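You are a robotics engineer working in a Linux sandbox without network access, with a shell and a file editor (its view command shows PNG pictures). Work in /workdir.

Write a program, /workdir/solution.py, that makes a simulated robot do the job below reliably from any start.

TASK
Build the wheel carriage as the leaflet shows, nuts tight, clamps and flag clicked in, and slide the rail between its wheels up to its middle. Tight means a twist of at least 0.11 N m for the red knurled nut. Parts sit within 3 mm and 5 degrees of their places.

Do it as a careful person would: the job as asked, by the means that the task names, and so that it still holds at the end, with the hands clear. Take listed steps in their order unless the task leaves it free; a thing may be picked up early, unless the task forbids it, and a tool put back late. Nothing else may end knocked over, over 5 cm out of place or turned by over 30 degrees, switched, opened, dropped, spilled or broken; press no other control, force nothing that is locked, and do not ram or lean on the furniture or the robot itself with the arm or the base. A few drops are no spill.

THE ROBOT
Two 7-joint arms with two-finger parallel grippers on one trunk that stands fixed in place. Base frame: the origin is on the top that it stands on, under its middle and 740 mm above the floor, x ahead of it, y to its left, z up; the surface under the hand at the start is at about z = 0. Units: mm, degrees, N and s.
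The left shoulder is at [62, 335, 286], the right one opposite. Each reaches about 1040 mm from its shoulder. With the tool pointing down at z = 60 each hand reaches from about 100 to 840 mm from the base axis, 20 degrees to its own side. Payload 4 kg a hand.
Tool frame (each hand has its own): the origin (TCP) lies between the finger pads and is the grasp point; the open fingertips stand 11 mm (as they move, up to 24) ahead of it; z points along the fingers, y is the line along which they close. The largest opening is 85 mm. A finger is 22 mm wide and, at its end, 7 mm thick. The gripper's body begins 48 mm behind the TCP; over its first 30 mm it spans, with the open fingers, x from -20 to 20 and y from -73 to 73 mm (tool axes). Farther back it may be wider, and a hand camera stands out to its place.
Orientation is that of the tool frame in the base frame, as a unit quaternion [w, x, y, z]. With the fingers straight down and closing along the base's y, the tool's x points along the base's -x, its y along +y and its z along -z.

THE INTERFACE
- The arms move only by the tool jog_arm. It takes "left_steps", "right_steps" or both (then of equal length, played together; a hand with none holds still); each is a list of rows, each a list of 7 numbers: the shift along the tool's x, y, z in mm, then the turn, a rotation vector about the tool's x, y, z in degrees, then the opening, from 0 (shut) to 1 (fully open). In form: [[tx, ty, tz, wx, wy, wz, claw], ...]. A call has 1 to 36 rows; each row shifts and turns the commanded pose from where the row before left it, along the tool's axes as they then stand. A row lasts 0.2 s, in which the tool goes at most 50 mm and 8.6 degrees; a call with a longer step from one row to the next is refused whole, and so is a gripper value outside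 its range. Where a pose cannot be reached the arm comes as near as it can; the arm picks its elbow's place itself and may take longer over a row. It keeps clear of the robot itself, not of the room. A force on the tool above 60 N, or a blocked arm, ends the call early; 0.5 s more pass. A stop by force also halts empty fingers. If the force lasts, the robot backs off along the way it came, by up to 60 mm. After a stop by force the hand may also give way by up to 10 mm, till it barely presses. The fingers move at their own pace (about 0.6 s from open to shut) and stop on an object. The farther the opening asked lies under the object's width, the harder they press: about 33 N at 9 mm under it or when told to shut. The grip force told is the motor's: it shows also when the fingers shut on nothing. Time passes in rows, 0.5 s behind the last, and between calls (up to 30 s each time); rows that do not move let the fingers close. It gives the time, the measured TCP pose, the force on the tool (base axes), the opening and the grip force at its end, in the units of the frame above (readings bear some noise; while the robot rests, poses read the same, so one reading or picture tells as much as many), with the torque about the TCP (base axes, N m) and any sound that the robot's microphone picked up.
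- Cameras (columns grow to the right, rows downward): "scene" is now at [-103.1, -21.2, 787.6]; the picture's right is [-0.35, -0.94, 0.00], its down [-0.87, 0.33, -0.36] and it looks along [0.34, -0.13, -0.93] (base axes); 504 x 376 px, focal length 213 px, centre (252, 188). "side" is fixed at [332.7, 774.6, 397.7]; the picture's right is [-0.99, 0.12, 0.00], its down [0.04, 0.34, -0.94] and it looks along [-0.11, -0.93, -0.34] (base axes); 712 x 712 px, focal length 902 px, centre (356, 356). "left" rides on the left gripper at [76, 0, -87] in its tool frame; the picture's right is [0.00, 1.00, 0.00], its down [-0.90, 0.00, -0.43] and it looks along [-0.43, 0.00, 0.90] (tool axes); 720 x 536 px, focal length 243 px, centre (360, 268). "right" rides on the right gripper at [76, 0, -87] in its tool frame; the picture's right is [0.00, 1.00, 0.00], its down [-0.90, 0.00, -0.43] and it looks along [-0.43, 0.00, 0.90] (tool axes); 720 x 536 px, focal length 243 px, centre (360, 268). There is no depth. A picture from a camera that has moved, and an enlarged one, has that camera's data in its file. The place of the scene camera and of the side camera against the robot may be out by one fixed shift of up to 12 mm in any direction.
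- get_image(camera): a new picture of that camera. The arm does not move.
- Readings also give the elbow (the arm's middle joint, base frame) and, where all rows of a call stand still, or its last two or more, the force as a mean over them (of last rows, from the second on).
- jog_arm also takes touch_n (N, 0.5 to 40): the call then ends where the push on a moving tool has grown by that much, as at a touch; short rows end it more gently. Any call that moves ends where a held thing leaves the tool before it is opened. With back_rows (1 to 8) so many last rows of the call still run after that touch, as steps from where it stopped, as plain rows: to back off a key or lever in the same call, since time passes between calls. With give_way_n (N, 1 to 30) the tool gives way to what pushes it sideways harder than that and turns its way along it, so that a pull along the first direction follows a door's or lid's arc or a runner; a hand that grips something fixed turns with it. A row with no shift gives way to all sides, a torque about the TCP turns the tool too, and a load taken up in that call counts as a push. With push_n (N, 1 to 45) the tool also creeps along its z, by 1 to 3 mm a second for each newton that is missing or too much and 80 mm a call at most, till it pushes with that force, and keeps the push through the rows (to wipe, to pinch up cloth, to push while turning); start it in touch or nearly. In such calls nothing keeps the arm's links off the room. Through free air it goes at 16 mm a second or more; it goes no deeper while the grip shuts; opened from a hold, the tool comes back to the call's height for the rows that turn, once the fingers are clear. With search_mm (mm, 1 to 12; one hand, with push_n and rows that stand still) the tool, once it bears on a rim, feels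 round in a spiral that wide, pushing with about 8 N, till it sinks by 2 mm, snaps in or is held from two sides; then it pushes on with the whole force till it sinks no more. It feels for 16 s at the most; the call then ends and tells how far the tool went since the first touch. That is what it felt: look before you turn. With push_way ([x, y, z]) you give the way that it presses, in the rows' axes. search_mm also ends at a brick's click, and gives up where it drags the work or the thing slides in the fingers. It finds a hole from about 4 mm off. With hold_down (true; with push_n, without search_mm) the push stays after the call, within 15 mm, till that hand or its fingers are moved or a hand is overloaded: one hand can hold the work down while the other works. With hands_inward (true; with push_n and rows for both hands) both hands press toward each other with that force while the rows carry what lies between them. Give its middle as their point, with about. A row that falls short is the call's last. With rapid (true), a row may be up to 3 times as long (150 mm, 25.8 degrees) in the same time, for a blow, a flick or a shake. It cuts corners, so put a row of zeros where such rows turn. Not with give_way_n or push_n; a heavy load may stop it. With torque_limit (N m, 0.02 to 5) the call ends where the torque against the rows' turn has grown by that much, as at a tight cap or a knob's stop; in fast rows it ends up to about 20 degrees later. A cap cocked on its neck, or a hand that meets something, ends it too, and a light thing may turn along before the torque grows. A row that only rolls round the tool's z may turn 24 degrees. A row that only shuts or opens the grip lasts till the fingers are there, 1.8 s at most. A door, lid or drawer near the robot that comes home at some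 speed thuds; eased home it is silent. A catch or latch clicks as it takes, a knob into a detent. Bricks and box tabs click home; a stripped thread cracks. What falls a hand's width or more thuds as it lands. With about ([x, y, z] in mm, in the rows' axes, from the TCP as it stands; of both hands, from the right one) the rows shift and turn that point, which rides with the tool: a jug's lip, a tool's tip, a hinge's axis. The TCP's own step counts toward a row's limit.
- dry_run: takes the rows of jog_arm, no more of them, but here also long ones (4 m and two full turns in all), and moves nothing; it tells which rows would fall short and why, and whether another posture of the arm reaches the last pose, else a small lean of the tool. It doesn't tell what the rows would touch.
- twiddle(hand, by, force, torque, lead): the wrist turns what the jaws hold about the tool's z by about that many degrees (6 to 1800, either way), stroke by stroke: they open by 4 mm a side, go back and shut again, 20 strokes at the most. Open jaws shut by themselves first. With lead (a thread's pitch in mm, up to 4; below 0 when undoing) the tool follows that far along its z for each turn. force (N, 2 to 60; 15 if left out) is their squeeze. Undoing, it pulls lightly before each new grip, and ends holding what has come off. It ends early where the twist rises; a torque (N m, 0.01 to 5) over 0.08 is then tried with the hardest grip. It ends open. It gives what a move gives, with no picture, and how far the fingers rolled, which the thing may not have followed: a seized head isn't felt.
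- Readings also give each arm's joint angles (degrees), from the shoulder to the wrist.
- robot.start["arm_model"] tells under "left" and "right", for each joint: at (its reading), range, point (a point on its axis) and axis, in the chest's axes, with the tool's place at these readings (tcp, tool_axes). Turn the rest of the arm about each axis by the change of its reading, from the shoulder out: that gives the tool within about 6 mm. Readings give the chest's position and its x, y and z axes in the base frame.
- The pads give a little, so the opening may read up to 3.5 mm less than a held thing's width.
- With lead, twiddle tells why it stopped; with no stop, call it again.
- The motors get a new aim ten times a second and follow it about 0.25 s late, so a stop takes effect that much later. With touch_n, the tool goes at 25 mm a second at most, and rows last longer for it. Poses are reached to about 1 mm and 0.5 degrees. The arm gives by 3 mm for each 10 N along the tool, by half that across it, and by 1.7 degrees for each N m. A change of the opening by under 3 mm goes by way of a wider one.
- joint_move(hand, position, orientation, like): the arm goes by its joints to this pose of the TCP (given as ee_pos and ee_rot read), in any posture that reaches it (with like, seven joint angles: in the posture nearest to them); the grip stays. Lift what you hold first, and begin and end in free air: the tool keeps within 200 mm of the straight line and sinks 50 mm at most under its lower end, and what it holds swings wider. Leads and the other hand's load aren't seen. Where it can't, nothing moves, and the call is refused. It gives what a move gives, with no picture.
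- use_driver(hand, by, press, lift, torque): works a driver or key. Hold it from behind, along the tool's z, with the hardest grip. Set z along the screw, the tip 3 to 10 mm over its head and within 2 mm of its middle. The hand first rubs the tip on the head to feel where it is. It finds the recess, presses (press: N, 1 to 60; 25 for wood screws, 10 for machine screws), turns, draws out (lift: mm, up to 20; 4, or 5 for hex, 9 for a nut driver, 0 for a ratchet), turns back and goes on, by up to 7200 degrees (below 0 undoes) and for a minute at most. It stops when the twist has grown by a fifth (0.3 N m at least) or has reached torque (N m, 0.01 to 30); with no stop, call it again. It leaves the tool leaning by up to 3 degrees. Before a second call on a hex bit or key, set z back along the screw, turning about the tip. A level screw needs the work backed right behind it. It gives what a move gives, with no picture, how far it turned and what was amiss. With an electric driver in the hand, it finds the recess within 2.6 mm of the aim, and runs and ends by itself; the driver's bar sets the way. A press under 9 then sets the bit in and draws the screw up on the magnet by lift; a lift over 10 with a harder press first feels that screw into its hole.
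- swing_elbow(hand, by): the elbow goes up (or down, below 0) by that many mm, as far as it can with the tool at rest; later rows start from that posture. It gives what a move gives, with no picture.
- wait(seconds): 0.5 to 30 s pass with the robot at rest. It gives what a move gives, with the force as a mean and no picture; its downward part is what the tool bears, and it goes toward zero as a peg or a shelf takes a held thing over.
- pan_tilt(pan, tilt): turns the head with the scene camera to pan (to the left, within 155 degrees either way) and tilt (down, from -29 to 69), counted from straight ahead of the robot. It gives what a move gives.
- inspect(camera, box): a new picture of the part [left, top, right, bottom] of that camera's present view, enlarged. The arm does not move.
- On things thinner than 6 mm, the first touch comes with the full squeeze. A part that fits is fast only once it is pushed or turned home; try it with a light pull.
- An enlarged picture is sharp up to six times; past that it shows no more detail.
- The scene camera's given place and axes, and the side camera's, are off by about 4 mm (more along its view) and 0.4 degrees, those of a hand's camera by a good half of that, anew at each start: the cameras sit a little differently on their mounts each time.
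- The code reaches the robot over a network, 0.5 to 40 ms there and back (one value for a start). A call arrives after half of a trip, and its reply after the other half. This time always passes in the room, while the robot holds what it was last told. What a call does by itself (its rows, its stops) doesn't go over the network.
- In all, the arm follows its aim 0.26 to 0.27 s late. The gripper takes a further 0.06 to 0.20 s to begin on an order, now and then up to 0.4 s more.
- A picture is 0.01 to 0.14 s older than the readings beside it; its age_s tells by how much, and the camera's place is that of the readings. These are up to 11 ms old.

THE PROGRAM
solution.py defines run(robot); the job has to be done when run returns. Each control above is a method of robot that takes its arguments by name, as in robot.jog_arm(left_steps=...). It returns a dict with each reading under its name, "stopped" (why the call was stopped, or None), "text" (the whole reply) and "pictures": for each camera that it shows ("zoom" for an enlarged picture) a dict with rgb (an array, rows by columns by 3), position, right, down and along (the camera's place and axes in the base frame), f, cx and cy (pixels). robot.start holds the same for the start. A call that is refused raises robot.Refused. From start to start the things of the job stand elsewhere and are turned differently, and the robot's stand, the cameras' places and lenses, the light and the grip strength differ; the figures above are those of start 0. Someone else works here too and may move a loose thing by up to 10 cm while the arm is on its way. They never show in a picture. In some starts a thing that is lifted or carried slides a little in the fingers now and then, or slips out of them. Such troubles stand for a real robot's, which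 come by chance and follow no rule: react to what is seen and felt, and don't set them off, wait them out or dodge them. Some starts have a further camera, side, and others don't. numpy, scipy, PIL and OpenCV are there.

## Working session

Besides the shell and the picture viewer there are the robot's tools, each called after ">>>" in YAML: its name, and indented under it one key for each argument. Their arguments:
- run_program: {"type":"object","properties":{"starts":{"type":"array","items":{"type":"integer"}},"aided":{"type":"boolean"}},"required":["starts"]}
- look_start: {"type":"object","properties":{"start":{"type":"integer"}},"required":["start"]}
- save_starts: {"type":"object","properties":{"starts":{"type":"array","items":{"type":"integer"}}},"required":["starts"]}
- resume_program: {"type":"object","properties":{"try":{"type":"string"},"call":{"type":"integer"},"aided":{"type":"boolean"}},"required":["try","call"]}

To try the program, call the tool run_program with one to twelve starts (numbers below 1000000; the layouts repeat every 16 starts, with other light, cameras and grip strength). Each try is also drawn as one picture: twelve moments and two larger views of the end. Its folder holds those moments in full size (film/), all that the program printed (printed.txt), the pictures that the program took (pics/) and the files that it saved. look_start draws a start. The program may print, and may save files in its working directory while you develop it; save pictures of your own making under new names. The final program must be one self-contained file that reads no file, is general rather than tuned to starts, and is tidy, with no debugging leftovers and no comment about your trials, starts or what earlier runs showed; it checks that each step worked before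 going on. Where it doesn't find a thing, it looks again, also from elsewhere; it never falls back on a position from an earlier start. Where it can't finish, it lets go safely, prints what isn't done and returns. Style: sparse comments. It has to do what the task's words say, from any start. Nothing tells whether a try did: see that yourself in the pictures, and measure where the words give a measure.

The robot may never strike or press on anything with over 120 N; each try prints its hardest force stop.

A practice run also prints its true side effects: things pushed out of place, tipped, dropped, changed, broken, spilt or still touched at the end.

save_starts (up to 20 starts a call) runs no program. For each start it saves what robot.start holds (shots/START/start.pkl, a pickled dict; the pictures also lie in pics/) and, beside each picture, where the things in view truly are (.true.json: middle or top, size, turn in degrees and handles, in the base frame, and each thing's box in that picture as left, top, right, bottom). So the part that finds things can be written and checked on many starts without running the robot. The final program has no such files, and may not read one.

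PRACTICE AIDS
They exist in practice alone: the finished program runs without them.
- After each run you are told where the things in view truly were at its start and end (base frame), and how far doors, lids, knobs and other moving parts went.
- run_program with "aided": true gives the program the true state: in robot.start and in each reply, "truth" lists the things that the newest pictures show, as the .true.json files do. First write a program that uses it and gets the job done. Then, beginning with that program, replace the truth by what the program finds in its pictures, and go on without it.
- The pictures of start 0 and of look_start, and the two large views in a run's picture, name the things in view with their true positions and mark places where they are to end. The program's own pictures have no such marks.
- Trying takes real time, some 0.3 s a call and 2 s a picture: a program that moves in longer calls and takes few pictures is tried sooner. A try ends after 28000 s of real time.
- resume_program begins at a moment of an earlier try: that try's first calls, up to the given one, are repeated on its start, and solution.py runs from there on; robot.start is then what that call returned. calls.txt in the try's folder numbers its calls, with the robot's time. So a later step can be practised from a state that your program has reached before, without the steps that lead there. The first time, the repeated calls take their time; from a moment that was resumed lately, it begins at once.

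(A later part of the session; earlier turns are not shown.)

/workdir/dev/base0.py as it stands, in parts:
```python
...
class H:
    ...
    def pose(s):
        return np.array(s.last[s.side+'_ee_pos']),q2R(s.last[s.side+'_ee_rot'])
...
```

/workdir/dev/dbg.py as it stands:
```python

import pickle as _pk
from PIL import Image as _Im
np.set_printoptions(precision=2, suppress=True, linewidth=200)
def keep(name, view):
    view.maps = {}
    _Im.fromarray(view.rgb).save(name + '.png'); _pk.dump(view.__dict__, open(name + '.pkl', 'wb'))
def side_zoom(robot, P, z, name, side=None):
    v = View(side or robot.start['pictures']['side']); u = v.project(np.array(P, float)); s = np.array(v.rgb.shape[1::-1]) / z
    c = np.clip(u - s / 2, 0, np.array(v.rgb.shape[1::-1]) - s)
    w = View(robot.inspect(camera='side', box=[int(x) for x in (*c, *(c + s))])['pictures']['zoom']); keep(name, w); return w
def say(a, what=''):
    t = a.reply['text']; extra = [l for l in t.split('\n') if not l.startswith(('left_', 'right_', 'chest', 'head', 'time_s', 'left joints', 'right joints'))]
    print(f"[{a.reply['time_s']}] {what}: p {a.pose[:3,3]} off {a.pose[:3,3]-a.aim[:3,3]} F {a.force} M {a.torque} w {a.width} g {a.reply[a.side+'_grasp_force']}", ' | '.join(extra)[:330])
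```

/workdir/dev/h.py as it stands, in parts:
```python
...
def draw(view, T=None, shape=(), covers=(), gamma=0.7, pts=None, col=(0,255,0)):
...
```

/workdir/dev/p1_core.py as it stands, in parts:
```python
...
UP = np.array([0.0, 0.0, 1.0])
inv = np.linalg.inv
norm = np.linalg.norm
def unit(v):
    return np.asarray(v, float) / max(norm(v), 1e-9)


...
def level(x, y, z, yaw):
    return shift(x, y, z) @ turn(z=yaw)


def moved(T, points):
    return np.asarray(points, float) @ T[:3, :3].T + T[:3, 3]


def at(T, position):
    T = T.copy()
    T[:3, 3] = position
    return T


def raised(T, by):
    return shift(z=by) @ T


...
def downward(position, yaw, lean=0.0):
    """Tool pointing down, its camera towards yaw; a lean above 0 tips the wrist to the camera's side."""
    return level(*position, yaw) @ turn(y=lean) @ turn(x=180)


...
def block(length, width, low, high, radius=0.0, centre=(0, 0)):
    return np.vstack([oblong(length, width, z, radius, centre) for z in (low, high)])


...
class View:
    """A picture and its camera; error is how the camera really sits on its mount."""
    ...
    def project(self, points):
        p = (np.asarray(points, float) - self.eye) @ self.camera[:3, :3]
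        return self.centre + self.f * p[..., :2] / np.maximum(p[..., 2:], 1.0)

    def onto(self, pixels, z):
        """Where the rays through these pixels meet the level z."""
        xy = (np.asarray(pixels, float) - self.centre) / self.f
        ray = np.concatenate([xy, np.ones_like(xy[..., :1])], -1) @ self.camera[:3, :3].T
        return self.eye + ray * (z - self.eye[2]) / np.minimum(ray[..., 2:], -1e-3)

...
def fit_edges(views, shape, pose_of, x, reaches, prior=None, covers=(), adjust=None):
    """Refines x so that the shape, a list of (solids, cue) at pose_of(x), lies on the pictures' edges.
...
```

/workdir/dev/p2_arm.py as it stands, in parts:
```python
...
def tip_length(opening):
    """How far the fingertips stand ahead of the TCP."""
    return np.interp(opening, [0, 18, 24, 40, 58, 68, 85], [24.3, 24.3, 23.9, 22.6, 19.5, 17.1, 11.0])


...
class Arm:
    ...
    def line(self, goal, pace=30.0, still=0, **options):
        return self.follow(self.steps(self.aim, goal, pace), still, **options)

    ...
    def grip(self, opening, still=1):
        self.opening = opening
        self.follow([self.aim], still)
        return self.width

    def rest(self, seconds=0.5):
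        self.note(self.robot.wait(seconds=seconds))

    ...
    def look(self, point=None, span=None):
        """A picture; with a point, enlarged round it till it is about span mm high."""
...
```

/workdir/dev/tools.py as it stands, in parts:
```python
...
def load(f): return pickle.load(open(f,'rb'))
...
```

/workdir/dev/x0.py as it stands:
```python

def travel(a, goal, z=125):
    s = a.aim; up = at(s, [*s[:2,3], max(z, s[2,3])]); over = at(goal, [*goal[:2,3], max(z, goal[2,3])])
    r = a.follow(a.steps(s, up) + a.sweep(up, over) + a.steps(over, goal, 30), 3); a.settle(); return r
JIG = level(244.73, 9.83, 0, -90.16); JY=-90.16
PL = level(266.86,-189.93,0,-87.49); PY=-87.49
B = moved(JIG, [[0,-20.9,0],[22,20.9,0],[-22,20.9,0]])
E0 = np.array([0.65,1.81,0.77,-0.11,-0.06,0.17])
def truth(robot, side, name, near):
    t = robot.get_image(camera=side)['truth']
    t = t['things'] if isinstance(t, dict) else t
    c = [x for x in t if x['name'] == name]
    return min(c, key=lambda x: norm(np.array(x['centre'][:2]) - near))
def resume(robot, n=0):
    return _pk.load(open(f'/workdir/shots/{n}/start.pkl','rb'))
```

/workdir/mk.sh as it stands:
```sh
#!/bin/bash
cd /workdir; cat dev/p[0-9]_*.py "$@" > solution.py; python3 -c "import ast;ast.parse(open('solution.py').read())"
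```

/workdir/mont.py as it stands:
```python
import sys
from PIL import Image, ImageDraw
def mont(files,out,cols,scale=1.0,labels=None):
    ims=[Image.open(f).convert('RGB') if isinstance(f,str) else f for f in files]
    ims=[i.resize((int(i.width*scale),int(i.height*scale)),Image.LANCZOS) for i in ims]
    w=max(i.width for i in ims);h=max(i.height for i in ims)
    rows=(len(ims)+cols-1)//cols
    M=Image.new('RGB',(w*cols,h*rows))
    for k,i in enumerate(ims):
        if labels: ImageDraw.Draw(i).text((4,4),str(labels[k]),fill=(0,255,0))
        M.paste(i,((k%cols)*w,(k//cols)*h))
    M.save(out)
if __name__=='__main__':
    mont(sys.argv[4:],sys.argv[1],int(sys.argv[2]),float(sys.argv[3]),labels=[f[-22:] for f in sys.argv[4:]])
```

View /workdir/v/a.png

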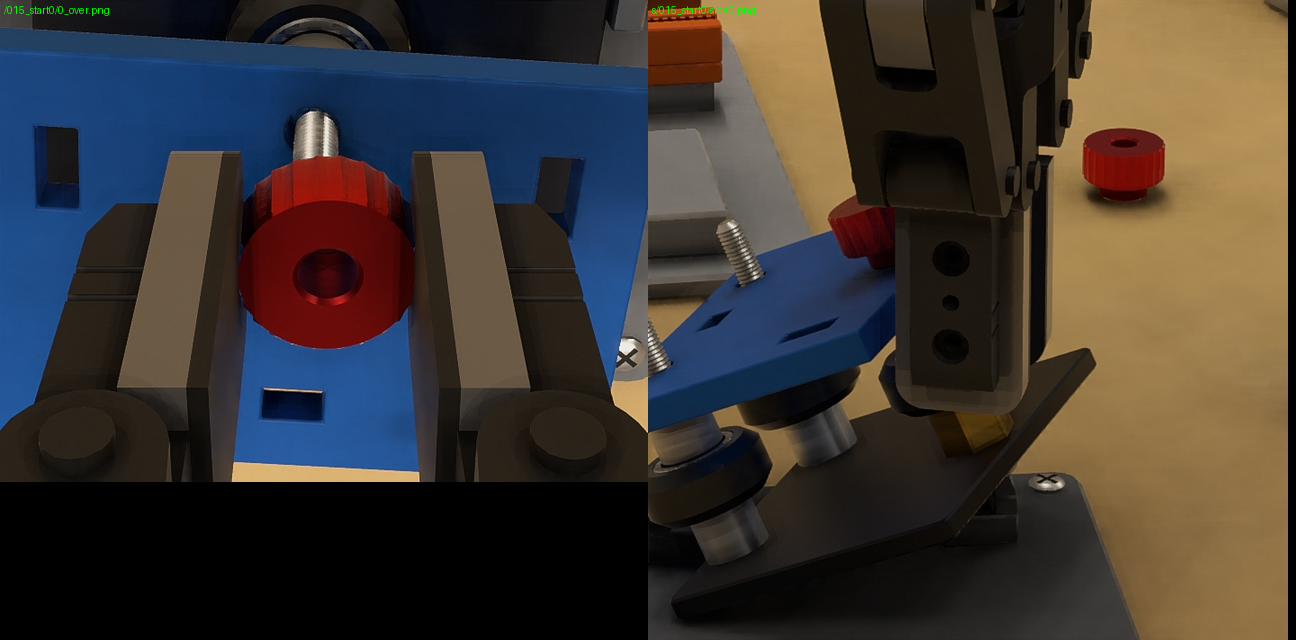

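```bash
cd /workdir
cat > dev/x4.py <<'EOF'
def run(robot):
    st = resume(robot); side = st['pictures']['side']
    L, R = Arm(robot,'left'), Arm(robot,'right'); a = R; a.camera_error = E0; a.opening = 28
    a.line(raised(a.aim,60))
    travel(a, downward([*JIG[:2,3],130],90)); v = a.look(JIG[:3,3]+UP*52,100); keep('top', v)
    x,s = fit_edges([v],[([block(80,58,46,52,1)],'blue')],lambda x:level(x[0],x[1],0,x[2]),[*JIG[:2,3],JY],[3,1,.5]); print('plate',x,s)
    TP = level(x[0],x[1],0,x[2]); TY = x[2]
    for n,(src,dst,d,top,bottom) in enumerate([((65,-16),(29,-14),20,26,6),((82,20),(0,18.56),12,23,6)]):
        p = moved(PL,[*src,0]); q = moved(TP,[*dst,0])
        G = downward([*p[:2], top-7.5+tip_length(d)], PY+180); a.opening = d+9
        travel(a, raised(G,60)); v = a.look([*p[:2],20],50); keep(f'{n}_hover', v)
        if n == 0:
            x,s = fit_edges([v],[([block(13,20,12,26,.5)],'red')],lambda x:level(x[0],x[1],0,x[2]),[*p[:2],PY],[2,1,.5]); print('clamp',x,s,moved(inv(PL),[*x[:2],0]))
        a.line(raised(G,22)); a.line(G, 4, 2, touch_n=5); a.grip(0); say(a,'shut'); keep(f'{n}_shut', a.look(moved(a.pose,[0,0,22]),45))
        h = a.pose[2,3]
        a.line(raised(G,15),2); say(a,'lifted')
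        a.line(raised(G,60),20,2); keep(f'{n}_up', a.look(moved(a.pose,[0,0,22]),45)); side_zoom(robot,moved(a.pose,[0,0,28]),6,f'{n}_sideup',side)
        keep(f'{n}_holder', a.look([*p[:2],10],45))
        over = downward([*q[:2], 52+h-bottom+3], TY+180)
        travel(a, raised(over,15)); a.line(over,5,2); say(a,'over'); keep(f'{n}_over', a.look(moved(a.pose,[0,0,28]),45))
        a.line(raised(over,-12), 1, touch_n=4); say(a,'entered'); print('peg bottom', a.pose[2,3]-h+bottom)
        for k in range(8):
            a.line(raised(a.aim,-1.5), 1, 3); say(a,'push'); print('   peg bottom', a.pose[2,3]-h+bottom)
            if a.force[2] > 22: break
        side_zoom(robot,[*q[:2],60],6,f'{n}_side',side)
        a.line(at(a.aim, a.pose[:3,3]),2,2); say(a,'relaxed')
        a.grip(d+7); a.line(raised(a.aim,40),10,2); keep(f'{n}_after', a.look([*q[:2],60],60)); side_zoom(robot,[*q[:2],60],6,f'{n}_side2',side)
    # rail
    a.opening = 34
    travel(a, downward([391,28,150],85)); v = a.look(); keep('rail_hover', v)
    x,s = fit_edges([v],[([block(200,20,0,20,1)],'blue')],lambda x:level(x[0],x[1],0,x[2]),[391,28,-95],[3,1,.5]); print('rail',x,s)
    G = downward([*x[:2], 2+tip_length(20)], x[2]+180)
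    travel(a, raised(G,30)); a.line(G,4,2,touch_n=5); a.grip(0); say(a,'rail shut'); keep('rail_shut', a.look()); h = a.pose[2,3]
    a.line(raised(G,30),10); a.rest(); say(a,'rail up')
    P = lambda u: downward([*moved(TP,[u,0,0])[:2], h+21], TY+180)
    travel(a, P(150), 110); say(a,'before'); keep('rail_before', a.look()); keep('rail_end', a.look(moved(a.pose,[100,0,12]),70))
    side_zoom(robot,[245,10,35],6,'rail_side0',side)
    for u in (135,128,120,112,104,96,88,80,72,64):
        r = a.line(P(u),2,touch_n=4); say(a,f'u {u}')
        if r: break
    keep('rail_in', a.look()); side_zoom(robot,[245,10,35],6,'rail_side1',side)
EOF
./mk.sh dev/dbg.py dev/x0.py dev/x4.py
```

```text
(no output)
```

>>> resume_program:
  try: "012_start0"
  call: 113

```text
start 0: the program ran to its end; ended at 608 s after 85 calls; force stops 0; side effects: vc rail is still touched; picture: runs/016_start0/film.png
truly, at the start (base frame, mm): round spacer middle [105.0, -145.0, 5.0], turned -13.0 degrees; guide wheel middle [204.0, 130.0, 5.0], turned 12.0 degrees; round spacer middle [368.0, -171.0, 5.0], turned -142.0 degrees; round spacer middle [150.0, 101.0, 5.0], turned -128.0 degrees; guide wheel middle [302.0, 150.0, 5.0], turned -77.0 degrees; round spacer middle [221.0, -101.0, 5.0], turned 37.0 degrees; guide wheel middle [197.0, 193.0, 5.0], turned -104.0 degrees; round spacer middle [298.0, 272.0, 5.0], turned -90.0 degrees; hex spacer middle [136.0, 154.0, 5.0], turned -16.0 degrees; top plate middle [267.0, -190.0, 18.0], turned -87.0 degrees; slotted rail middle [391.0, 28.0, 10.0], turned -95.0 degrees; red knurled nut middle [153.0, -44.0, 6.0], turned -106.0 degrees; red knurled nut middle [133.0, -90.0, 6.0], turned 38.0 degrees; red knurled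 nut middle [160.0, -203.0, 6.0], turned -102.0 degrees; belt clamp middle [254.0, -256.0, 16.0], turned -87.0 degrees; belt clamp middle [256.0, -291.0, 16.0], turned -87.0 degrees
truly, at the end (base frame, mm): round spacer middle [265.0, 33.0, 41.0], turned -146.0 degrees; guide wheel middle [223.0, 10.0, 31.0], turned -55.0 degrees; round spacer middle [266.0, 33.0, 21.0], turned -124.0 degrees; guide wheel middle [266.0, -12.0, 31.0], turned -9.0 degrees; round spacer middle [266.0, -11.0, 21.0], turned 117.0 degrees; guide wheel middle [265.0, 33.0, 31.0], turned -133.0 degrees; round spacer middle [266.0, -11.0, 41.0], turned -26.0 degrees; hex spacer middle [224.0, 10.0, 21.0], turned -91.0 degrees; top plate middle [244.0, 11.0, 49.0], turned -90.0 degrees; slotted rail middle [246.0, -56.0, 31.0], turned -89.0 degrees; red knurled nut middle [224.0, 10.0, 59.0], turned 46.0 degrees; red knurled nut middle [133.0, -90.0, 6.0], turned 38.0 degrees; red knurled nut middle [160.0, -203.0, 6.0], turned -102.0 degrees; belt clamp middle [253.0, -255.0, 16.0], turned -88.0 degrees; belt clamp middle [255.0, -290.0, 16.0], turned -88.0 degrees; sensor flag middle [263.0, 11.0, 61.0], turned -88.0 degrees
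9.5] M [ 0.   -0.01 -0.02] w 12.6 g 33.1 
   peg bottom 49.99999999999999
[565.5] push: p [261.7  11.3  83.8] off [-1.3   2.13  5.  ] F [ 0.7 -0.7 13.1] M [ 0.04  0.03 -0.02] w 12.2 g 32.4 
   peg bottom 49.699999999999996
[567.0] push: p [261.8  11.4  83.7] off [-1.2   2.23  6.4 ] F [ 0.  -1.2 17.6] M [0.05 0.01 0.02] w 12.2 g 33.5 
   peg bottom 49.6
[568.6] push: p [261.8  11.5  83.6] off [-1.2   2.33  7.8 ] F [-0.6 -1.1 19.8] M [-0.01 -0.03 -0.01] w 12.2 g 32.7 
   peg bottom 49.49999999999999
[570.1] push: p [261.8  11.6  83.4] off [-1.2   2.43  9.1 ] F [ 0.5  0.  12.9] M [-0.03 -0.19 -0.04] w 12.2 g 33.1 
   peg bottom 49.300000000000004
[571.7] push: p [262.4  10.6  78.3] off [-0.6   1.43  5.5 ] F [ 1.1 -2.3 17.3] M [0.05 0.   0.01] w 12.2 g 32.6 heard: snap
   peg bottom 44.199999999999996
[573.6] relaxed: p [262.4  10.9  78.6] off [0.  0.3 0.3] F [ 2.1 -2.4  3.5] M [ 0.07 -0.05 -0.01] w 12.2 g 32.9 
rail [390.18  27.57 -95.3 ] 0.646551724137931
[586.1] rail shut: p [390.2  29.2  25.4] off [ 0.02  1.63 -0.77] F [ 0.4 -0.4  0.6] M [ 0.05 -0.06  0.02] w 20.0 g 33.6 
[588.9] rail up: p [390.4  28.4  55.2] off [ 0.22  0.83 -0.97] F [ 0.2  0.6 -0.3] M [ 0.01 -0.02  0.01] w 20.0 g 33.1 
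[592.2] before: p [ 247.9 -141.6   46.6] off [-0.01 -0.32  0.17] F [ 0.  -0.4 -1.3] M [ 0.04 -0.01 -0.01] w 20.0 g 33.4 
[595.1] u 135: p [ 247.2 -126.    45.7] off [-0.36  0.22 -0.7 ] F [-0.1 -0.8 -2. ] M [0.03 0.02 0.03] w 20.0 g 32.7 
[596.4] u 128: p [ 247.6 -118.8   46.1] off [ 0.2   0.42 -0.3 ] F [ 0.7 -0.1 -1.2] M [ 0.01 -0.01 -0.02] w 20.0 g 32.7 
[597.8] u 120: p [ 247.1 -110.7   46.3] off [-0.12  0.53 -0.1 ] F [ 0.3  0.5 -0.1] M [ 0.   -0.01  0.  ] w 20.0 g 31.8 
[599.3] u 112: p [ 246.8 -102.7   45.4] off [-0.23  0.53 -1.  ] F [-0.5  0.3 -0.2] M [ 0.01 -0.02  0.03] w 20.0 g 32.8 
[600.9] u 104: p [246.4 -94.5  45.7] off [-0.45  0.73 -0.7 ] F [-1.  -0.3 -1.4] M [ 0.01 -0.04  0.  ] w 20.0 g 33.0 
[602.4] u 96: p [246.6 -86.5  46.1] off [-0.06  0.73 -0.3 ] F [1.4 0.2 1.3] M [ 0.13  0.01 -0.08] w 20.0 g 33.0 
[603.8] u 88: p [246.  -79.   46.2] off [-0.48  0.23 -0.2 ] F [-0.8  0.3  1. ] M [ 0.07  0.   -0.08] w 20.0 g 32.7 
[605.3] u 80: p [246.3 -70.8  45.9] off [ 0.01  0.44 -0.5 ] F [ 0.1 -0.3 -0.6] M [ 0.1   0.   -0.04] w 20.0 g 32.7 
[606.8] u 72: p [246.1 -62.8  46. ] off [-0.01  0.44 -0.4 ] F [ 0.6 -0.6  0.4] M [ 0.09  0.02 -0.08] w 20.0 g 32.4 
[608.2] u 64: p [245.9 -54.5  46. ] off [-0.02  0.74 -0.4 ] F [ 0.5 -0.9  0.4] M [ 0.01  0.03 -0.03] w 20.0 g 33.0
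```

```bash
cd /workdir; cut -c1-230 runs/016_start0/printed.txt | head -60
```

```text
plate [244.44   8.74 -88.67] 0.6221590909090909
clamp [ 253.72 -255.65  -87.26] 0.7569444444444444 [ 65.09 -16.01   0.  ]
[510.0] shut: p [ 256.1 -254.9   78.5] off [0. 0. 0.] F [ 0.  -0.7 -0.4] M [-0.02 -0.01  0.  ] w 0.0 g 26.7 
[511.7] lifted: p [ 256.4 -253.8   73.4] off [0. 0. 0.] F [ 0.2  0.2 -0.5] M [ 0.02 -0.03  0.03] w 0.0 g 26.6 right hand out of reach, approached as far as the arm can: row 4 (row 4: joint 4 at its end (1 is at the shoulder); shor
[518.2] over: p [228.9 -20.  128.2] off [-2.22  0.57  0.7 ] F [0.3 0.6 0. ] M [0.01 0.03 0.  ] w 0.0 g 26.9 
[521.4] entered: p [228.1 -20.9 116.6] off [-3.02 -0.33  1.1 ] F [-0.4  0.4 -0.1] M [-0.02 -0.01 -0.01] w 0.0 g 26.8 
peg bottom 44.099999999999994
[522.9] push: p [228.5 -20.7 115.1] off [-2.62 -0.13  1.1 ] F [ 0.4 -0.2 -0.1] M [-0.01  0.02 -0.02] w 0.0 g 26.7 
   peg bottom 42.599999999999994
[524.5] push: p [228.6 -20.8 113.1] off [-2.52 -0.23  0.6 ] F [ 0.7 -0.2 -0.2] M [ 0.01 -0.03  0.03] w 0.0 g 26.4 
   peg bottom 40.599999999999994
[526.0] push: p [227.9 -20.2 111.8] off [-3.22  0.37  0.8 ] F [-0.9  0.4  0.4] M [-0.01  0.04  0.01] w 0.0 g 26.6 
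   peg bottom 39.3
[527.5] push: p [228.  -19.9 109.5] off [-3.12  0.67  0.  ] F [-0.9  0.4  0.3] M [-0.01  0.01  0.  ] w 0.0 g 26.8 
   peg bottom 37.0
[529.1] push: p [229.2 -20.5 108.7] off [-1.92  0.07  0.7 ] F [ 0.3 -0.2  0.3] M [-0.05  0.01  0.  ] w 0.0 g 27.3 
   peg bottom 36.2
[530.6] push: p [228.7 -20.9 106.6] off [-2.42 -0.33  0.1 ] F [-0.2 -0.3  0. ] M [-0.02  0.01 -0.01] w 0.0 g 26.7 
   peg bottom 34.099999999999994
[532.2] push: p [227.6 -20.4 104.8] off [-3.52  0.17 -0.2 ] F [-0.1  0.2  0.9] M [ 0.01 -0.03  0.03] w 0.0 g 26.6 
   peg bottom 32.3
[533.7] push: p [228.5 -21.  103.8] off [-2.62 -0.43  0.3 ] F [ 0.5 -0.9 -0.5] M [-0.01 -0.02  0.  ] w 0.0 g 26.3 
   peg bottom 31.299999999999997
[535.4] relaxed: p [226.5 -20.6 103.8] off [-2.   0.4  0. ] F [-0.5  0.  -0.8] M [ 0.02  0.01 -0.05] w 0.0 g 26.4 
[547.1] shut: p [ 288.9 -270.5   40.1] off [-1.53  0.48  0.3 ] F [-0.3  0.8  0.6] M [-0.02 -0.02  0.01] w 12.6 g 32.6 
[549.6] lifted: p [ 289.4 -270.8   54.8] off [-1.03  0.18  0.  ] F [0.  0.1 0.2] M [ 0.04  0.01 -0.01] w 12.6 g 32.9 
[556.9] over: p [261.3   8.6  89.7] off [-1.7  -0.57  0.6 ] F [1.  0.5 0.3] M [ 0.    0.01 -0.01] w 12.6 g 32.6 
[559.3] entered: p [260.6  10.1  84.8] off [-2.4   0.93  0.  ] F [-0.8  0.1  1. ] M [0.05 0.   0.  ] w 12.6 g 32.8 stopped in row 8 (right hand): the force on the tool changed by as much as was asked; the commanded pose now lies o
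peg bottom 50.699999999999996
[560.9] push: p [260.8  10.6  84.5] off [-2.2   1.43  1.2 ] F [-0.1 -0.5  4.9] M [-0.01 -0.02  0.02] w 12.6 g 33.1 
   peg bottom 50.4
[562.4] push: p [261.8  11.1  84.1] off [-1.2   1.93  2.3 ] F [-0.4  0.   7.4] M [ 0.    0.02 -0.02] w 12.6 g 33.2 
   peg bottom 49.99999999999999
[564.0] push: p [261.8  11.3  84.1] off [-1.2   2.13  3.8 ] F [ 0.  -0.2  9.5] M [ 0.   -0.01 -0.02] w 12.6 g 33.1 
   peg bottom 49.99999999999999
[565.5] push: p [261.7  11.3  83.8] off [-1.3   2.13  5.  ] F [ 0.7 -0.7 13.1] M [ 0.04  0.03 -0.02] w 12.2 g 32.4 
   peg bottom 49.699999999999996
[567.0] push: p [261.8  11.4  83.7] off [-1.2   2.23  6.4 ] F [ 0.  -1.2 17.6] M [0.05 0.01 0.02] w 12.2 g 33.5 
   peg bottom 49.6
[568.6] push: p [261.8  11.5  83.6] off [-1.2   2.33  7.8 ] F [-0.6 -1.1 19.8] M [-0.01 -0.03 -0.01] w 12.2 g 32.7 
   peg bottom 49.49999999999999
[570.1] push: p [261.8  11.6  83.4] off [-1.2   2.43  9.1 ] F [ 0.5  0.  12.9] M [-0.03 -0.19 -0.04] w 12.2 g 33.1 
   peg bottom 49.300000000000004
[571.7] push: p [262.4  10.6  78.3] off [-0.6   1.43  5.5 ] F [ 1.1 -2.3 17.3] M [0.05 0.   0.01] w 12.2 g 32.6 heard: snap
   peg bottom 44.199999999999996
[573.6] relaxed: p [262.4  10.9  78.6] off [0.  0.3 0.3] F [ 2.1 -2.4  3.5] M [ 0.07 -0.05 -0.01] w 12.2 g 32.9 
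rail [390.18  27.57 -95.3 ] 0.646551724137931
[586.1] rail shut: p [390.2  29.2  25.4] off [ 0.02  1.63 -0.77] F [ 0.4 -0.4  0.6] M [ 0.05 -0.06  0.02] w 20.0 g 33.6 
[588.9] rail up: p [390.4  28.4  55.2] off [ 0.22  0.83 -0.97] F [ 0.2  0.6 -0.3] M [ 0.01 -0.02  0.01] w 20.0 g 33.1 
[592.2] before: p [ 247.9 -141.6   46.6] off [-0.01 -0.32  0.17] F [ 0.  -0.4 -1.3] M [ 0.04 -0.01 -0.01] w 20.0 g 33.4 
[595.1] u 135: p [ 247.2 -126.    45.7] off [-0.36  0.22 -0.7 ] F [-0.1 -0.8 -2. ] M [0.03 0.02 0.03] w 20.0 g 32.7 
[596.4] u 128: p [ 247.6 -118.8   46.1] off [ 0.2   0.42 -0.3 ] F [ 0.7 -0.1 -1.2] M [ 0.01 -0.01 -0.02] w 20.0 g 32.7 
[597.8] u 120: p [ 247.1 -110.7   46.3] off [-0.12  0.53 -0.1 ] F [ 0.3  0.5 -0.1] M [ 0.   -0.01  0.  ] w 20.0 g 31.8 
[599.3] u 112: p [ 246.8 -102.7   45.4] off [-0.23  0.53 -1.  ] F [-0.5  0.3 -0.2] M [ 0.01 -0.02  0.03] w 20.0 g 32.8 
[600.9] u 104: p [246.4 -94.5  45.7] off [-0.45  0.73 -0.7 ] F [-1.  -0.3 -1.4] M [ 0.01 -0.04  0.  ] w 20.0 g 33.0 
[602.4] u 96: p [246.6 -86.5  46.1] off [-0.06  0.73 -0.3 ] F [1.4 0.2 1.3] M [ 0.13  0.01 -0.08] w 20.0 g 33.0 
[603.8] u 88: p [246.  -79.   46.2] off [-0.48  0.23 -0.2 ] F [-0.8  0.3  1. ] M [ 0.07  0.   -0.08] w 20.0 g 32.7 
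[605.3] u 80: p [246.3 -70.8  45.9] off [ 0.01  0.44 -0.5 ] F [ 0.1 -0.3 -0.6] M [ 0.1   0.   -0.04] w 20.0 g 32.7 
[606.8] u 72: p [246.1 -62.8  46. ] off [-0.01  0.44 -0.4 ] F [ 0.6 -0.6  0.4] M [ 0.09  0.02 -0.08] w 20.0 g 32.4 
[608.2] u 64: p [245.9 -54.5  46. ] off [-0.02  0.74 -0.4 ] F [ 0.5 -0.9  0.4] M [ 0.01  0.03 -0.03] w 20.0 g 33.0 
```

```bash
cd /workdir; python3 mont.py v/a.png 3 0.7 runs/016_start0/{top,1_shut,1_up,1_holder,1_over,1_after}.png;  python3 mont.py v/b.png 3 0.7 runs/016_start0/{1_sideup,1_side2,rail_side1,rail_hover,rail_before,rail_end}.png
```

```text
(no output)
```

View /workdir/v/a.png

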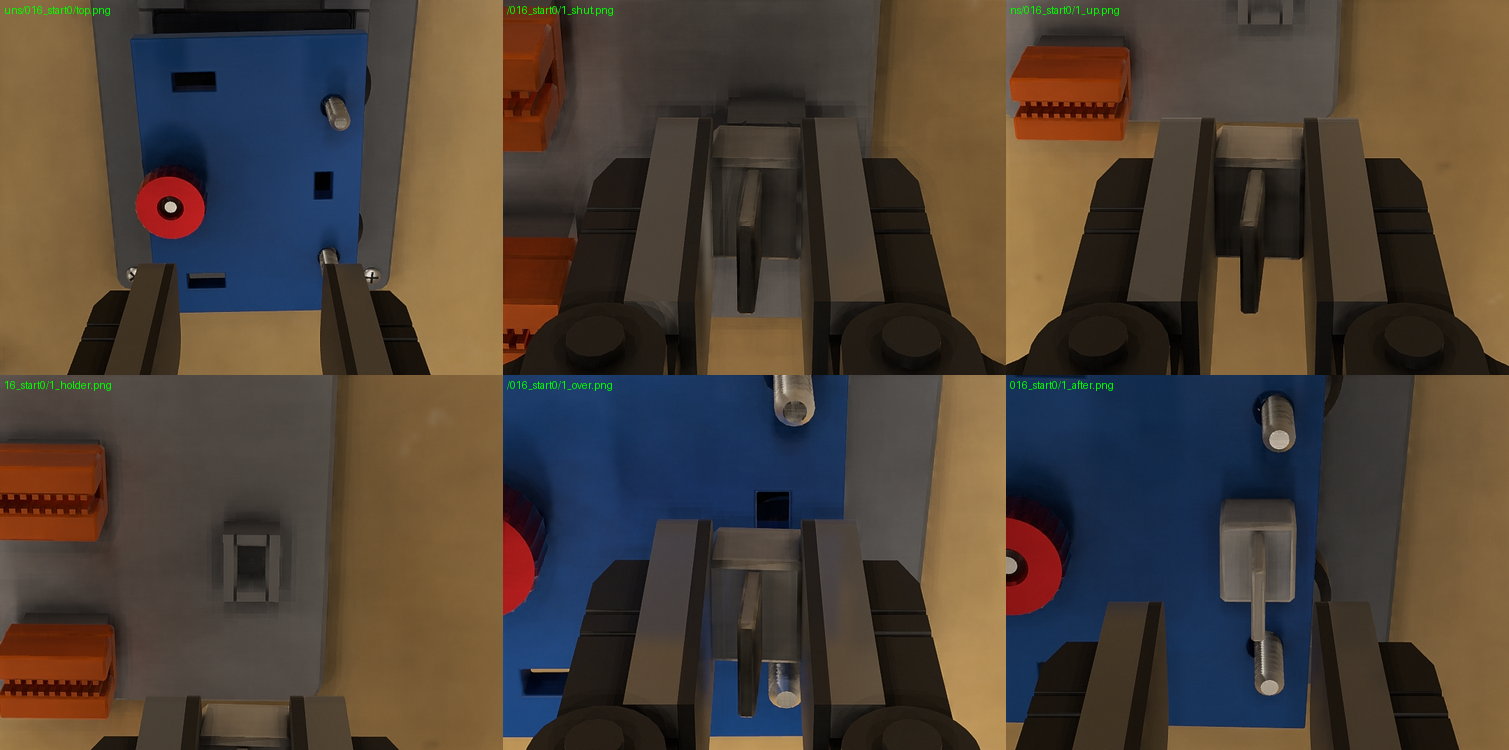

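View /workdir/v/b.png

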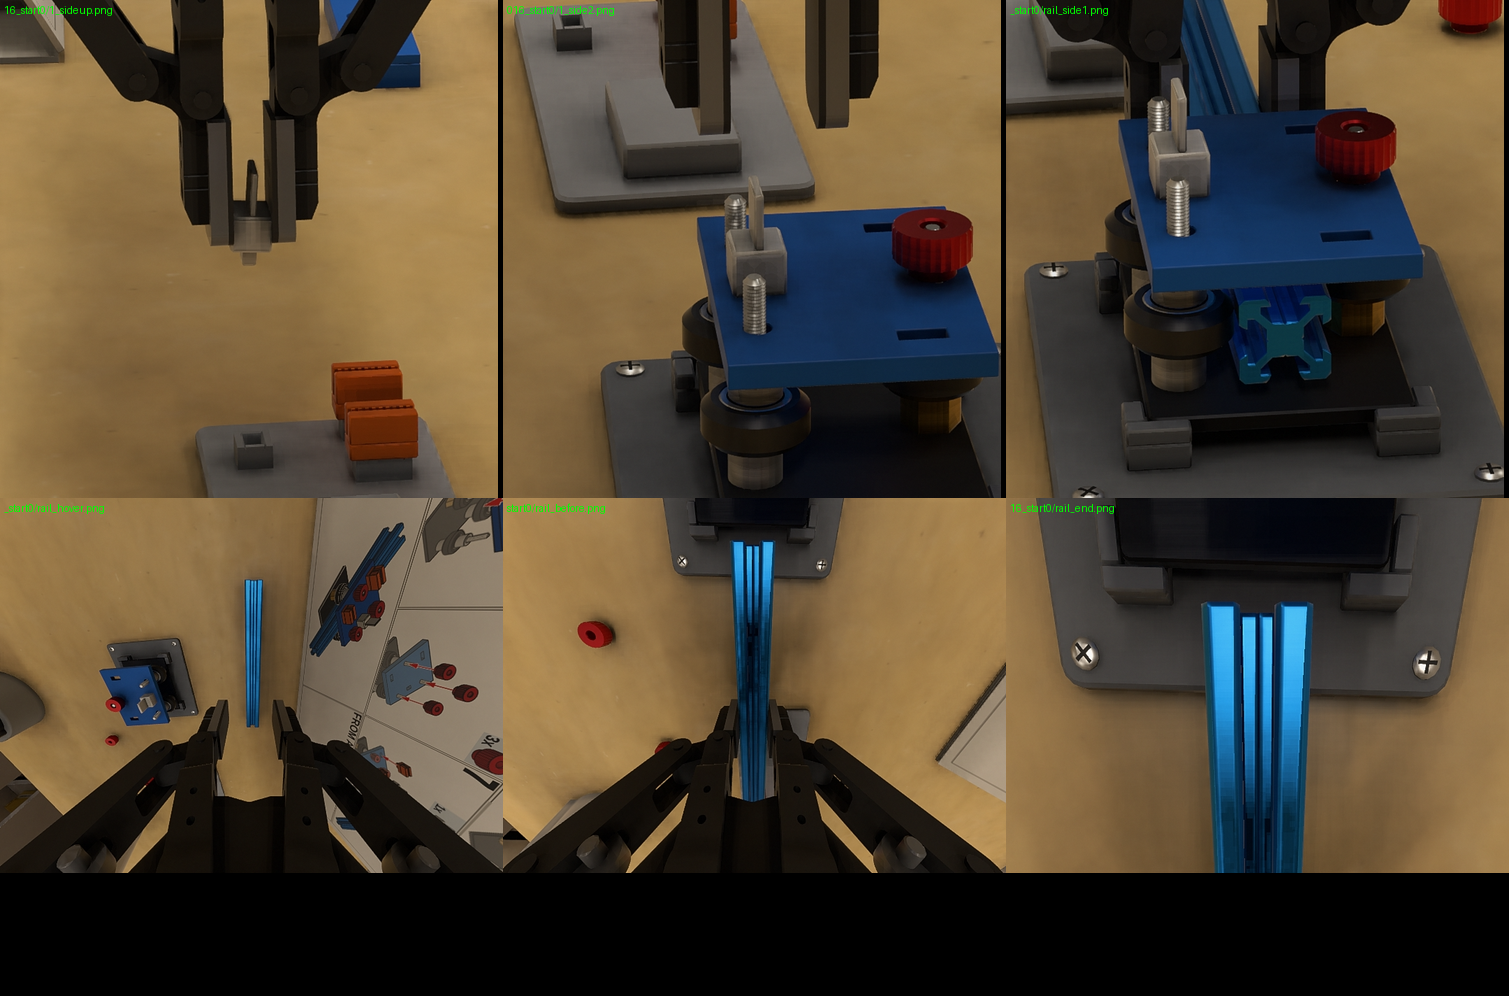

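```bash
cd /workdir
python3 - <<'EOF'
exec(open('/workdir/dev/h.py').read())
ims=[]
for n in range(16):
    st=pickle.load(open(f'shots/{n}/start.pkl','rb'))
    v=View(st['pictures']['scene'])
    X,Y=np.meshgrid(np.arange(800,-100,-3.),np.arange(600,-800,-3.),indexing='ij')
    uv=v.project(np.stack([X,Y,0*X],-1)).astype(np.float32)-.5
    ims.append(Image.fromarray(cv2.remap(v.rgb,uv[...,0],uv[...,1],cv2.INTER_LINEAR)))
mont(ims,'v/a.png',4,0.95,labels=range(16))
EOF
```

```text
(no output)
```

View /workdir/v/a.png

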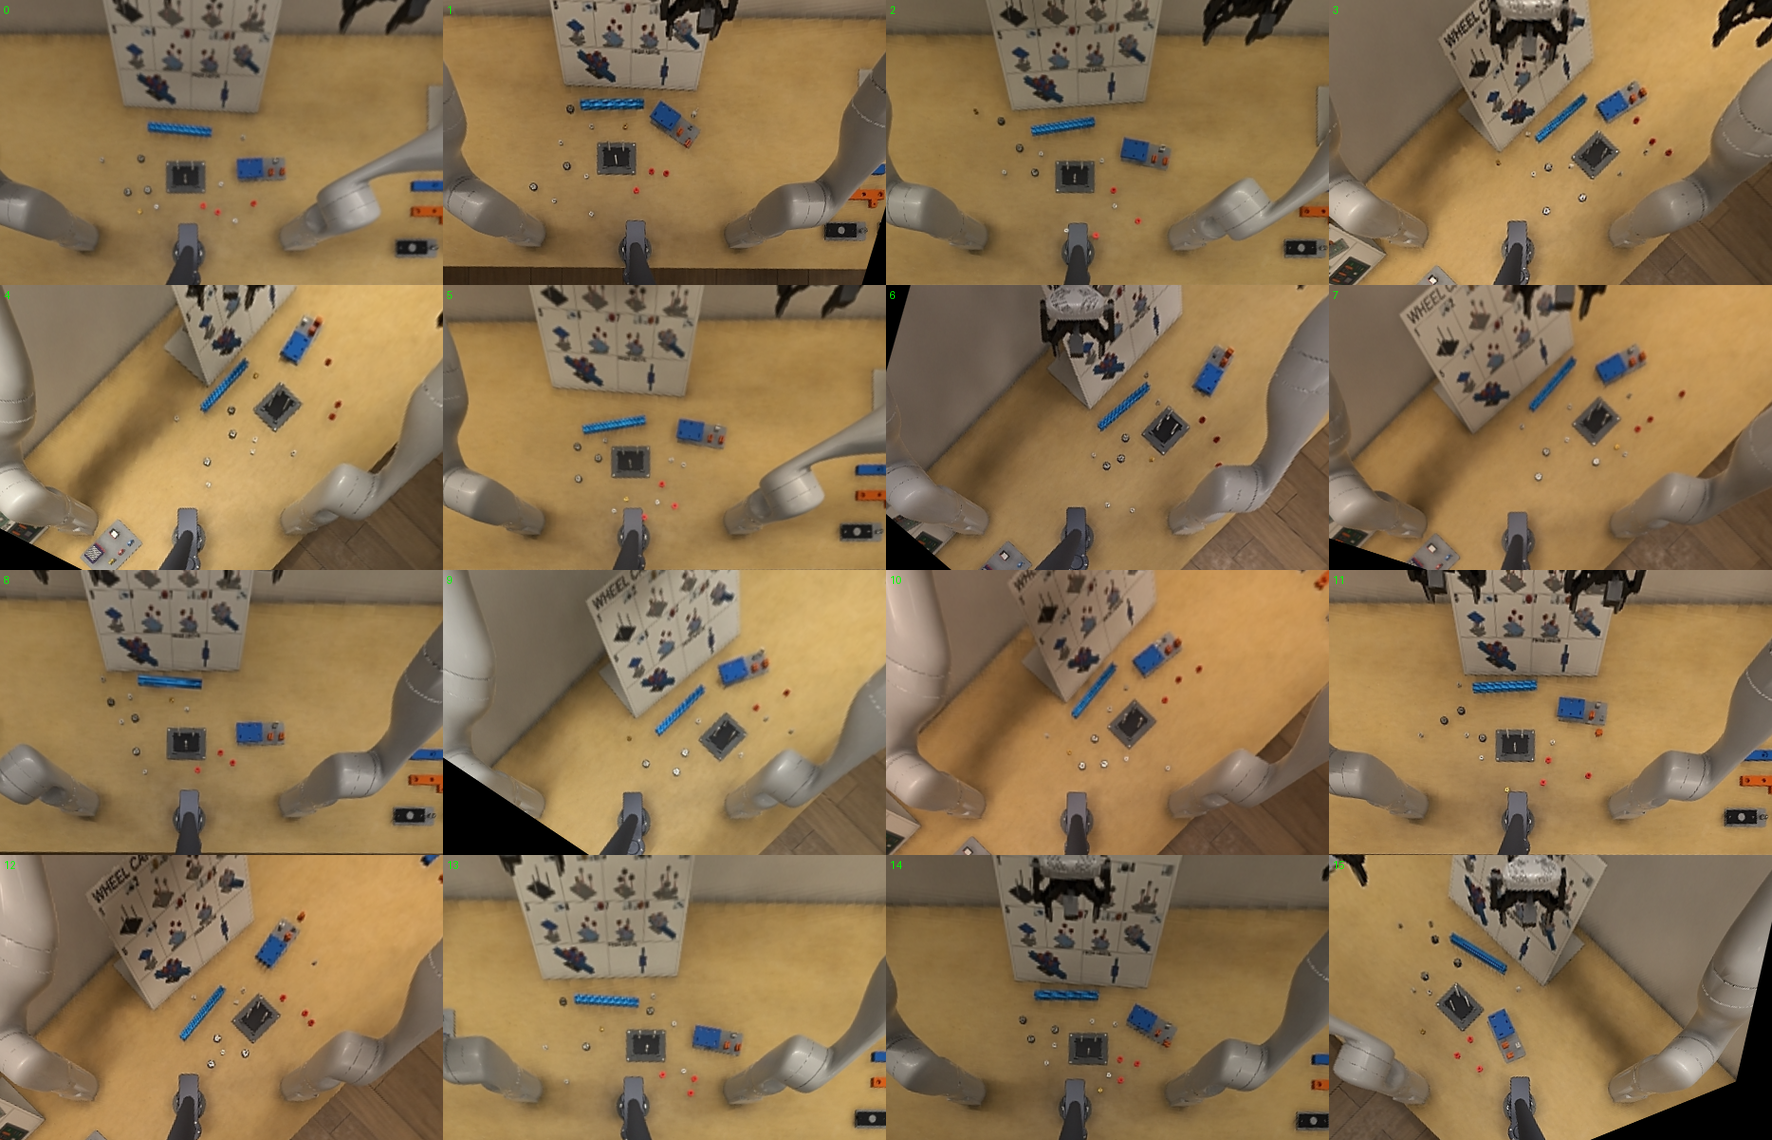

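```bash
cd /workdir; python3 - <<'EOF'
exec(open('/workdir/dev/h.py').read())
st=pickle.load(open('shots/0/start.pkl','rb'))
print({k:(v if k!='pictures' else 0) for k,v in st['arm_model']['left'].items()})
ims=[]
for n in (0,5,13,9):
    st=pickle.load(open(f'shots/{n}/start.pkl','rb'))
    print(n,{k:np.round(p['position']) for k,p in st['pictures'].items()})
    if 'side' in st['pictures']: ims.append(draw(View(st['pictures']['side'])))
mont(ims,'v/a.png',2,1.0)
EOF
```

```text
{'at': [18.1, 23.42, -21.85, 77.96, 8.63, 80.25, 140.24], 'range': [[-175.0, 175.0], [-126.0, 126.0], [-175.0, 175.0], [2.0, 145.0], [-175.0, 175.0], [-117.0, 117.0], [-175.0, 175.0]], 'point': [[60.0, 330.0, -128.3], [61.7, 335.1, 0.0], [143.1, 315.2, 193.1], [218.7, 284.3, 387.1], [372.7, 147.9, 352.7], [452.8, 80.9, 334.7], [452.7, 80.8, 167.3]], 'axis': [[0.0, 0.0, -1.0], [0.3107, 0.9505, 0.0], [0.3778, -0.1235, 0.9176], [0.613, 0.7761, -0.1479], [0.7574, -0.6306, -0.1695], [0.6398, 0.7685, 0.0], [0.0, 0.0, -1.0]], 'slides': [False, False, False, False, False, False, False], 'tcp': [452.7, 80.8, 25.2], 'tool_axes': [[-1.0, 0.0003, 0.0], [0.0003, 1.0, 0.0], [0.0, 0.0, -1.0]]}
0 {'scene': array([-103.,  -21.,  788.]), 'right': array([ 333., -358.,  393.]), 'left': array([377.,  80., 398.]), 'side': array([333., 775., 398.])}
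5 {'scene': array([-95., -16., 792.]), 'right': array([ 344., -344.,  390.]), 'left': array([467.,  21., 389.]), 'side': array([ 538., -800.,  467.])}
13 {'scene': array([-92.,  13., 794.]), 'right': array([ 413., -236.,  409.]), 'left': array([342., 192., 405.]), 'side': array([457., 729., 450.])}
9 {'scene': array([-92., -46., 807.]), 'right': array([ 336., -630.,  389.]), 'left': array([464., -54., 382.]), 'side': array([  444., -1474.,   629.])}
```

View /workdir/v/a.png

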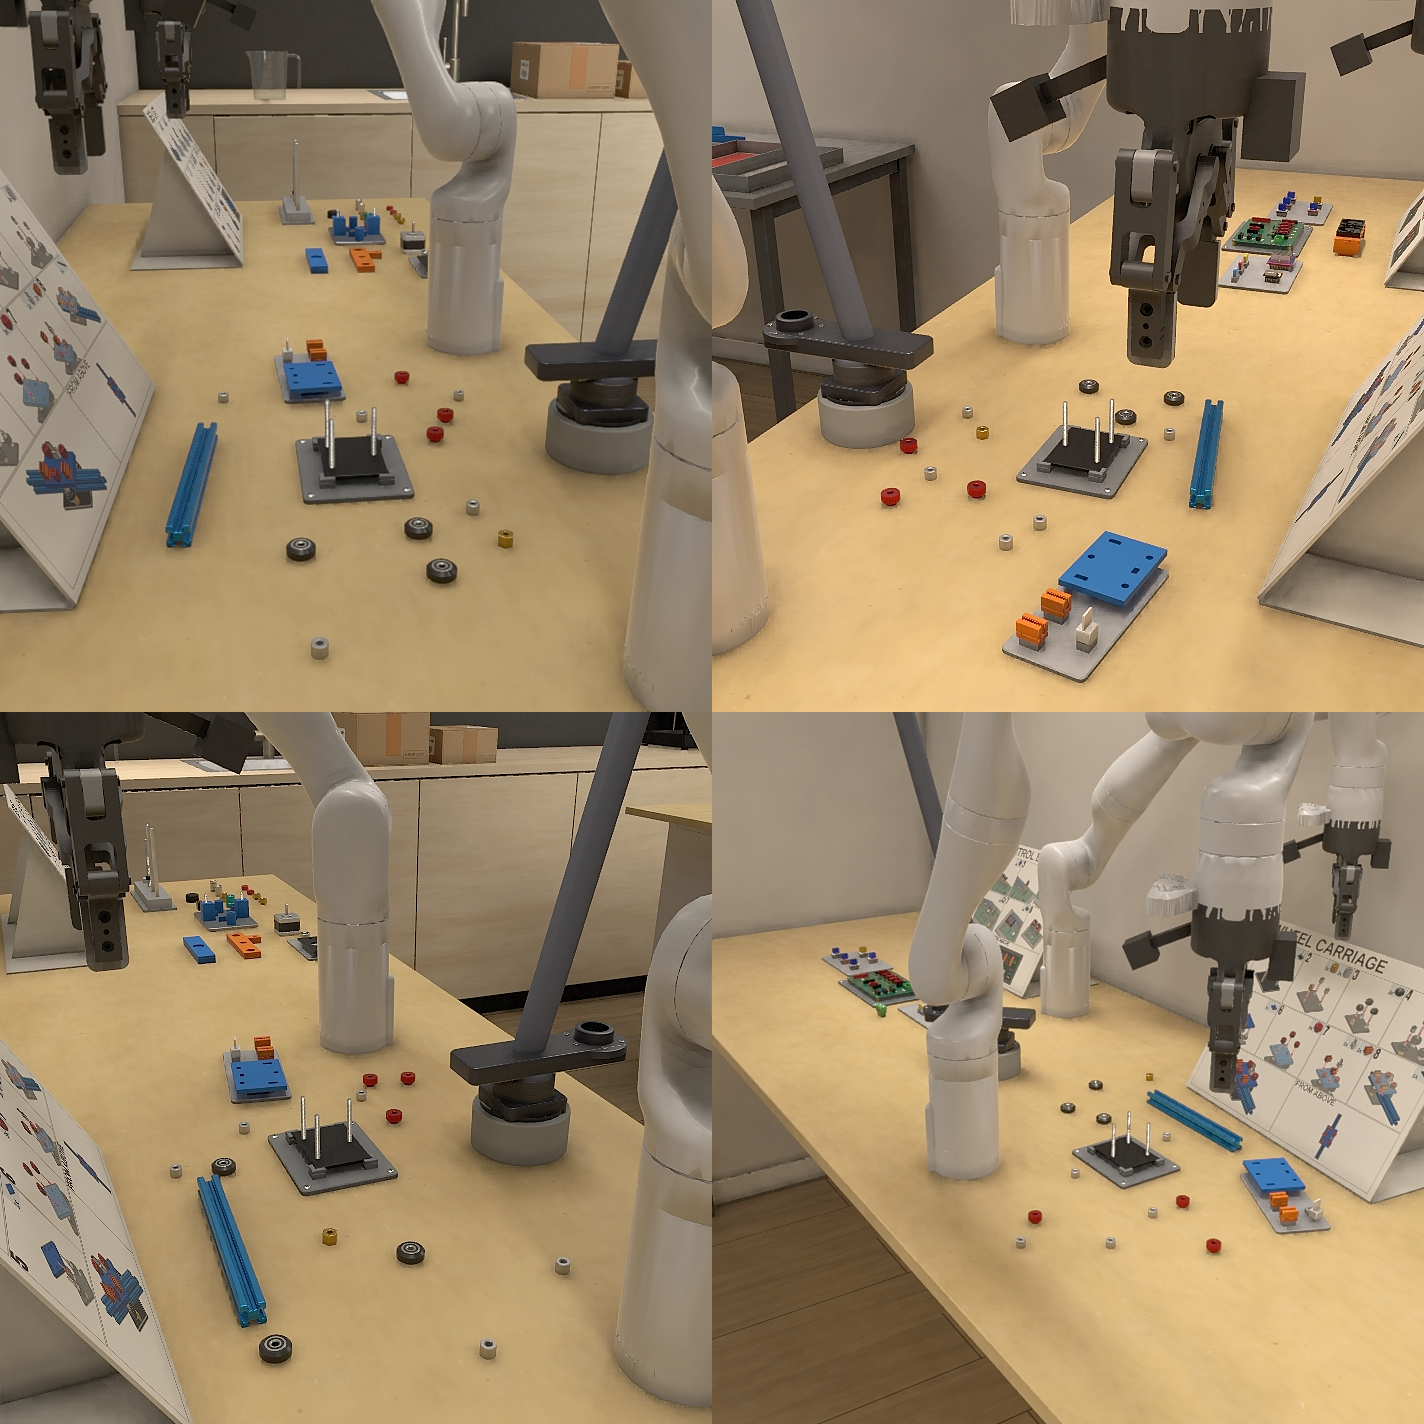

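```bash
cd /workdir; python3 - <<'EOF'
exec(open('/workdir/dev/h.py').read())
from scipy.optimize import least_squares
def S(n,c): return View(pickle.load(open(f'shots/{n}/start.pkl','rb'))['pictures'][c])
def ony(v,uv,y):
    d=v.camera[:3,:3]@np.r_[(np.array(uv)-v.centre)/v.f,1]; return v.eye+d*(y-v.eye[1])/d[1]
v=S(13,'side')
for nm,uv in [('bar front top near',(458,1067-712)),('bar front bottom near',(458,1086-712))]: print(nm,ony(v,uv,25))
print('bar front far',ony(v,(451,1050-712),-25))
for nm,uv in [('base L',(472,1140-712)),('base R',(566,1140-712)),('base L top',(472,1113-712)),('mast foot',(532,1045-712)),('mast up',(645,720-712)),('mast up L',(628,720-712))]: print(nm,ony(v,uv,0))
v=S(5,'side')
print('bar front',ony(v,(930-712,345),-25),ony(v,(930-712,366),-25),ony(v,(933-712,335),25))
# leaflet
for n,c,foot0,foot1,edge in [(0,'side',(76,606),(153,385),(0,172)),(5,'side',(1262-712,600),(1345-712,412),(1423-712,447)),(9,'side',(1190-712,1085-712),(1370-712,1198-712),(1422-712,960-712)),(13,'side',(190,1423-712),(107,1130-712),(0,1045-712))]:
    v=S(n,c); a,b=v.onto(np.array([foot0,foot1],float),2)
    u=unit(b-a); w=np.cross(UP,u); w=w if w@a>0 else -w
    for base in (a,b):
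        d=v.camera[:3,:3]@np.r_[(np.array(edge)-v.centre)/v.f,1]; p=v.eye+d*((base-v.eye)@u)/(d@u)
        print(n,'width',round(norm(b-a)),'back',round((p-base)@w),'z',round(p[2]),'angle',round(np.degrees(np.arctan2(p[2],(p-base)@w)),1))
v=S(0,'scene');print(v.onto(np.array([[1,1.]]),0))
EOF
```

```text
bar front top near [ 85.59  25.   107.24]
bar front bottom near [84.6 25.  87.3]
bar front far [ 68.01 -25.   102.84]
base L [52.21  0.   10.46]
base R [-62.19   0.   -11.21]
base L top [53.99  0.   41.59]
mast foot [ -9.83  -0.   106.48]
mast up [-100.16    0.    410.32]
mast up L [-81.76   0.   410.61]
bar front [102.82 -25.   120.07] [101.47 -25.    97.67] [ 78.96  25.   109.37]
0 width 430 back 12 z 314 angle 87.7
0 width 430 back 142 z 251 angle 60.6
5 width 376 back 100 z 159 angle 57.8
5 width 376 back 86 z -23 angle -15.1
9 width 407 back 483 z 146 angle 16.9
9 width 407 back 32 z 311 angle 84.1
13 width 442 back 76 z 278 angle 74.8
13 width 442 back 91 z 113 angle 51.1
[[1840.01  862.76    0.  ]]
```

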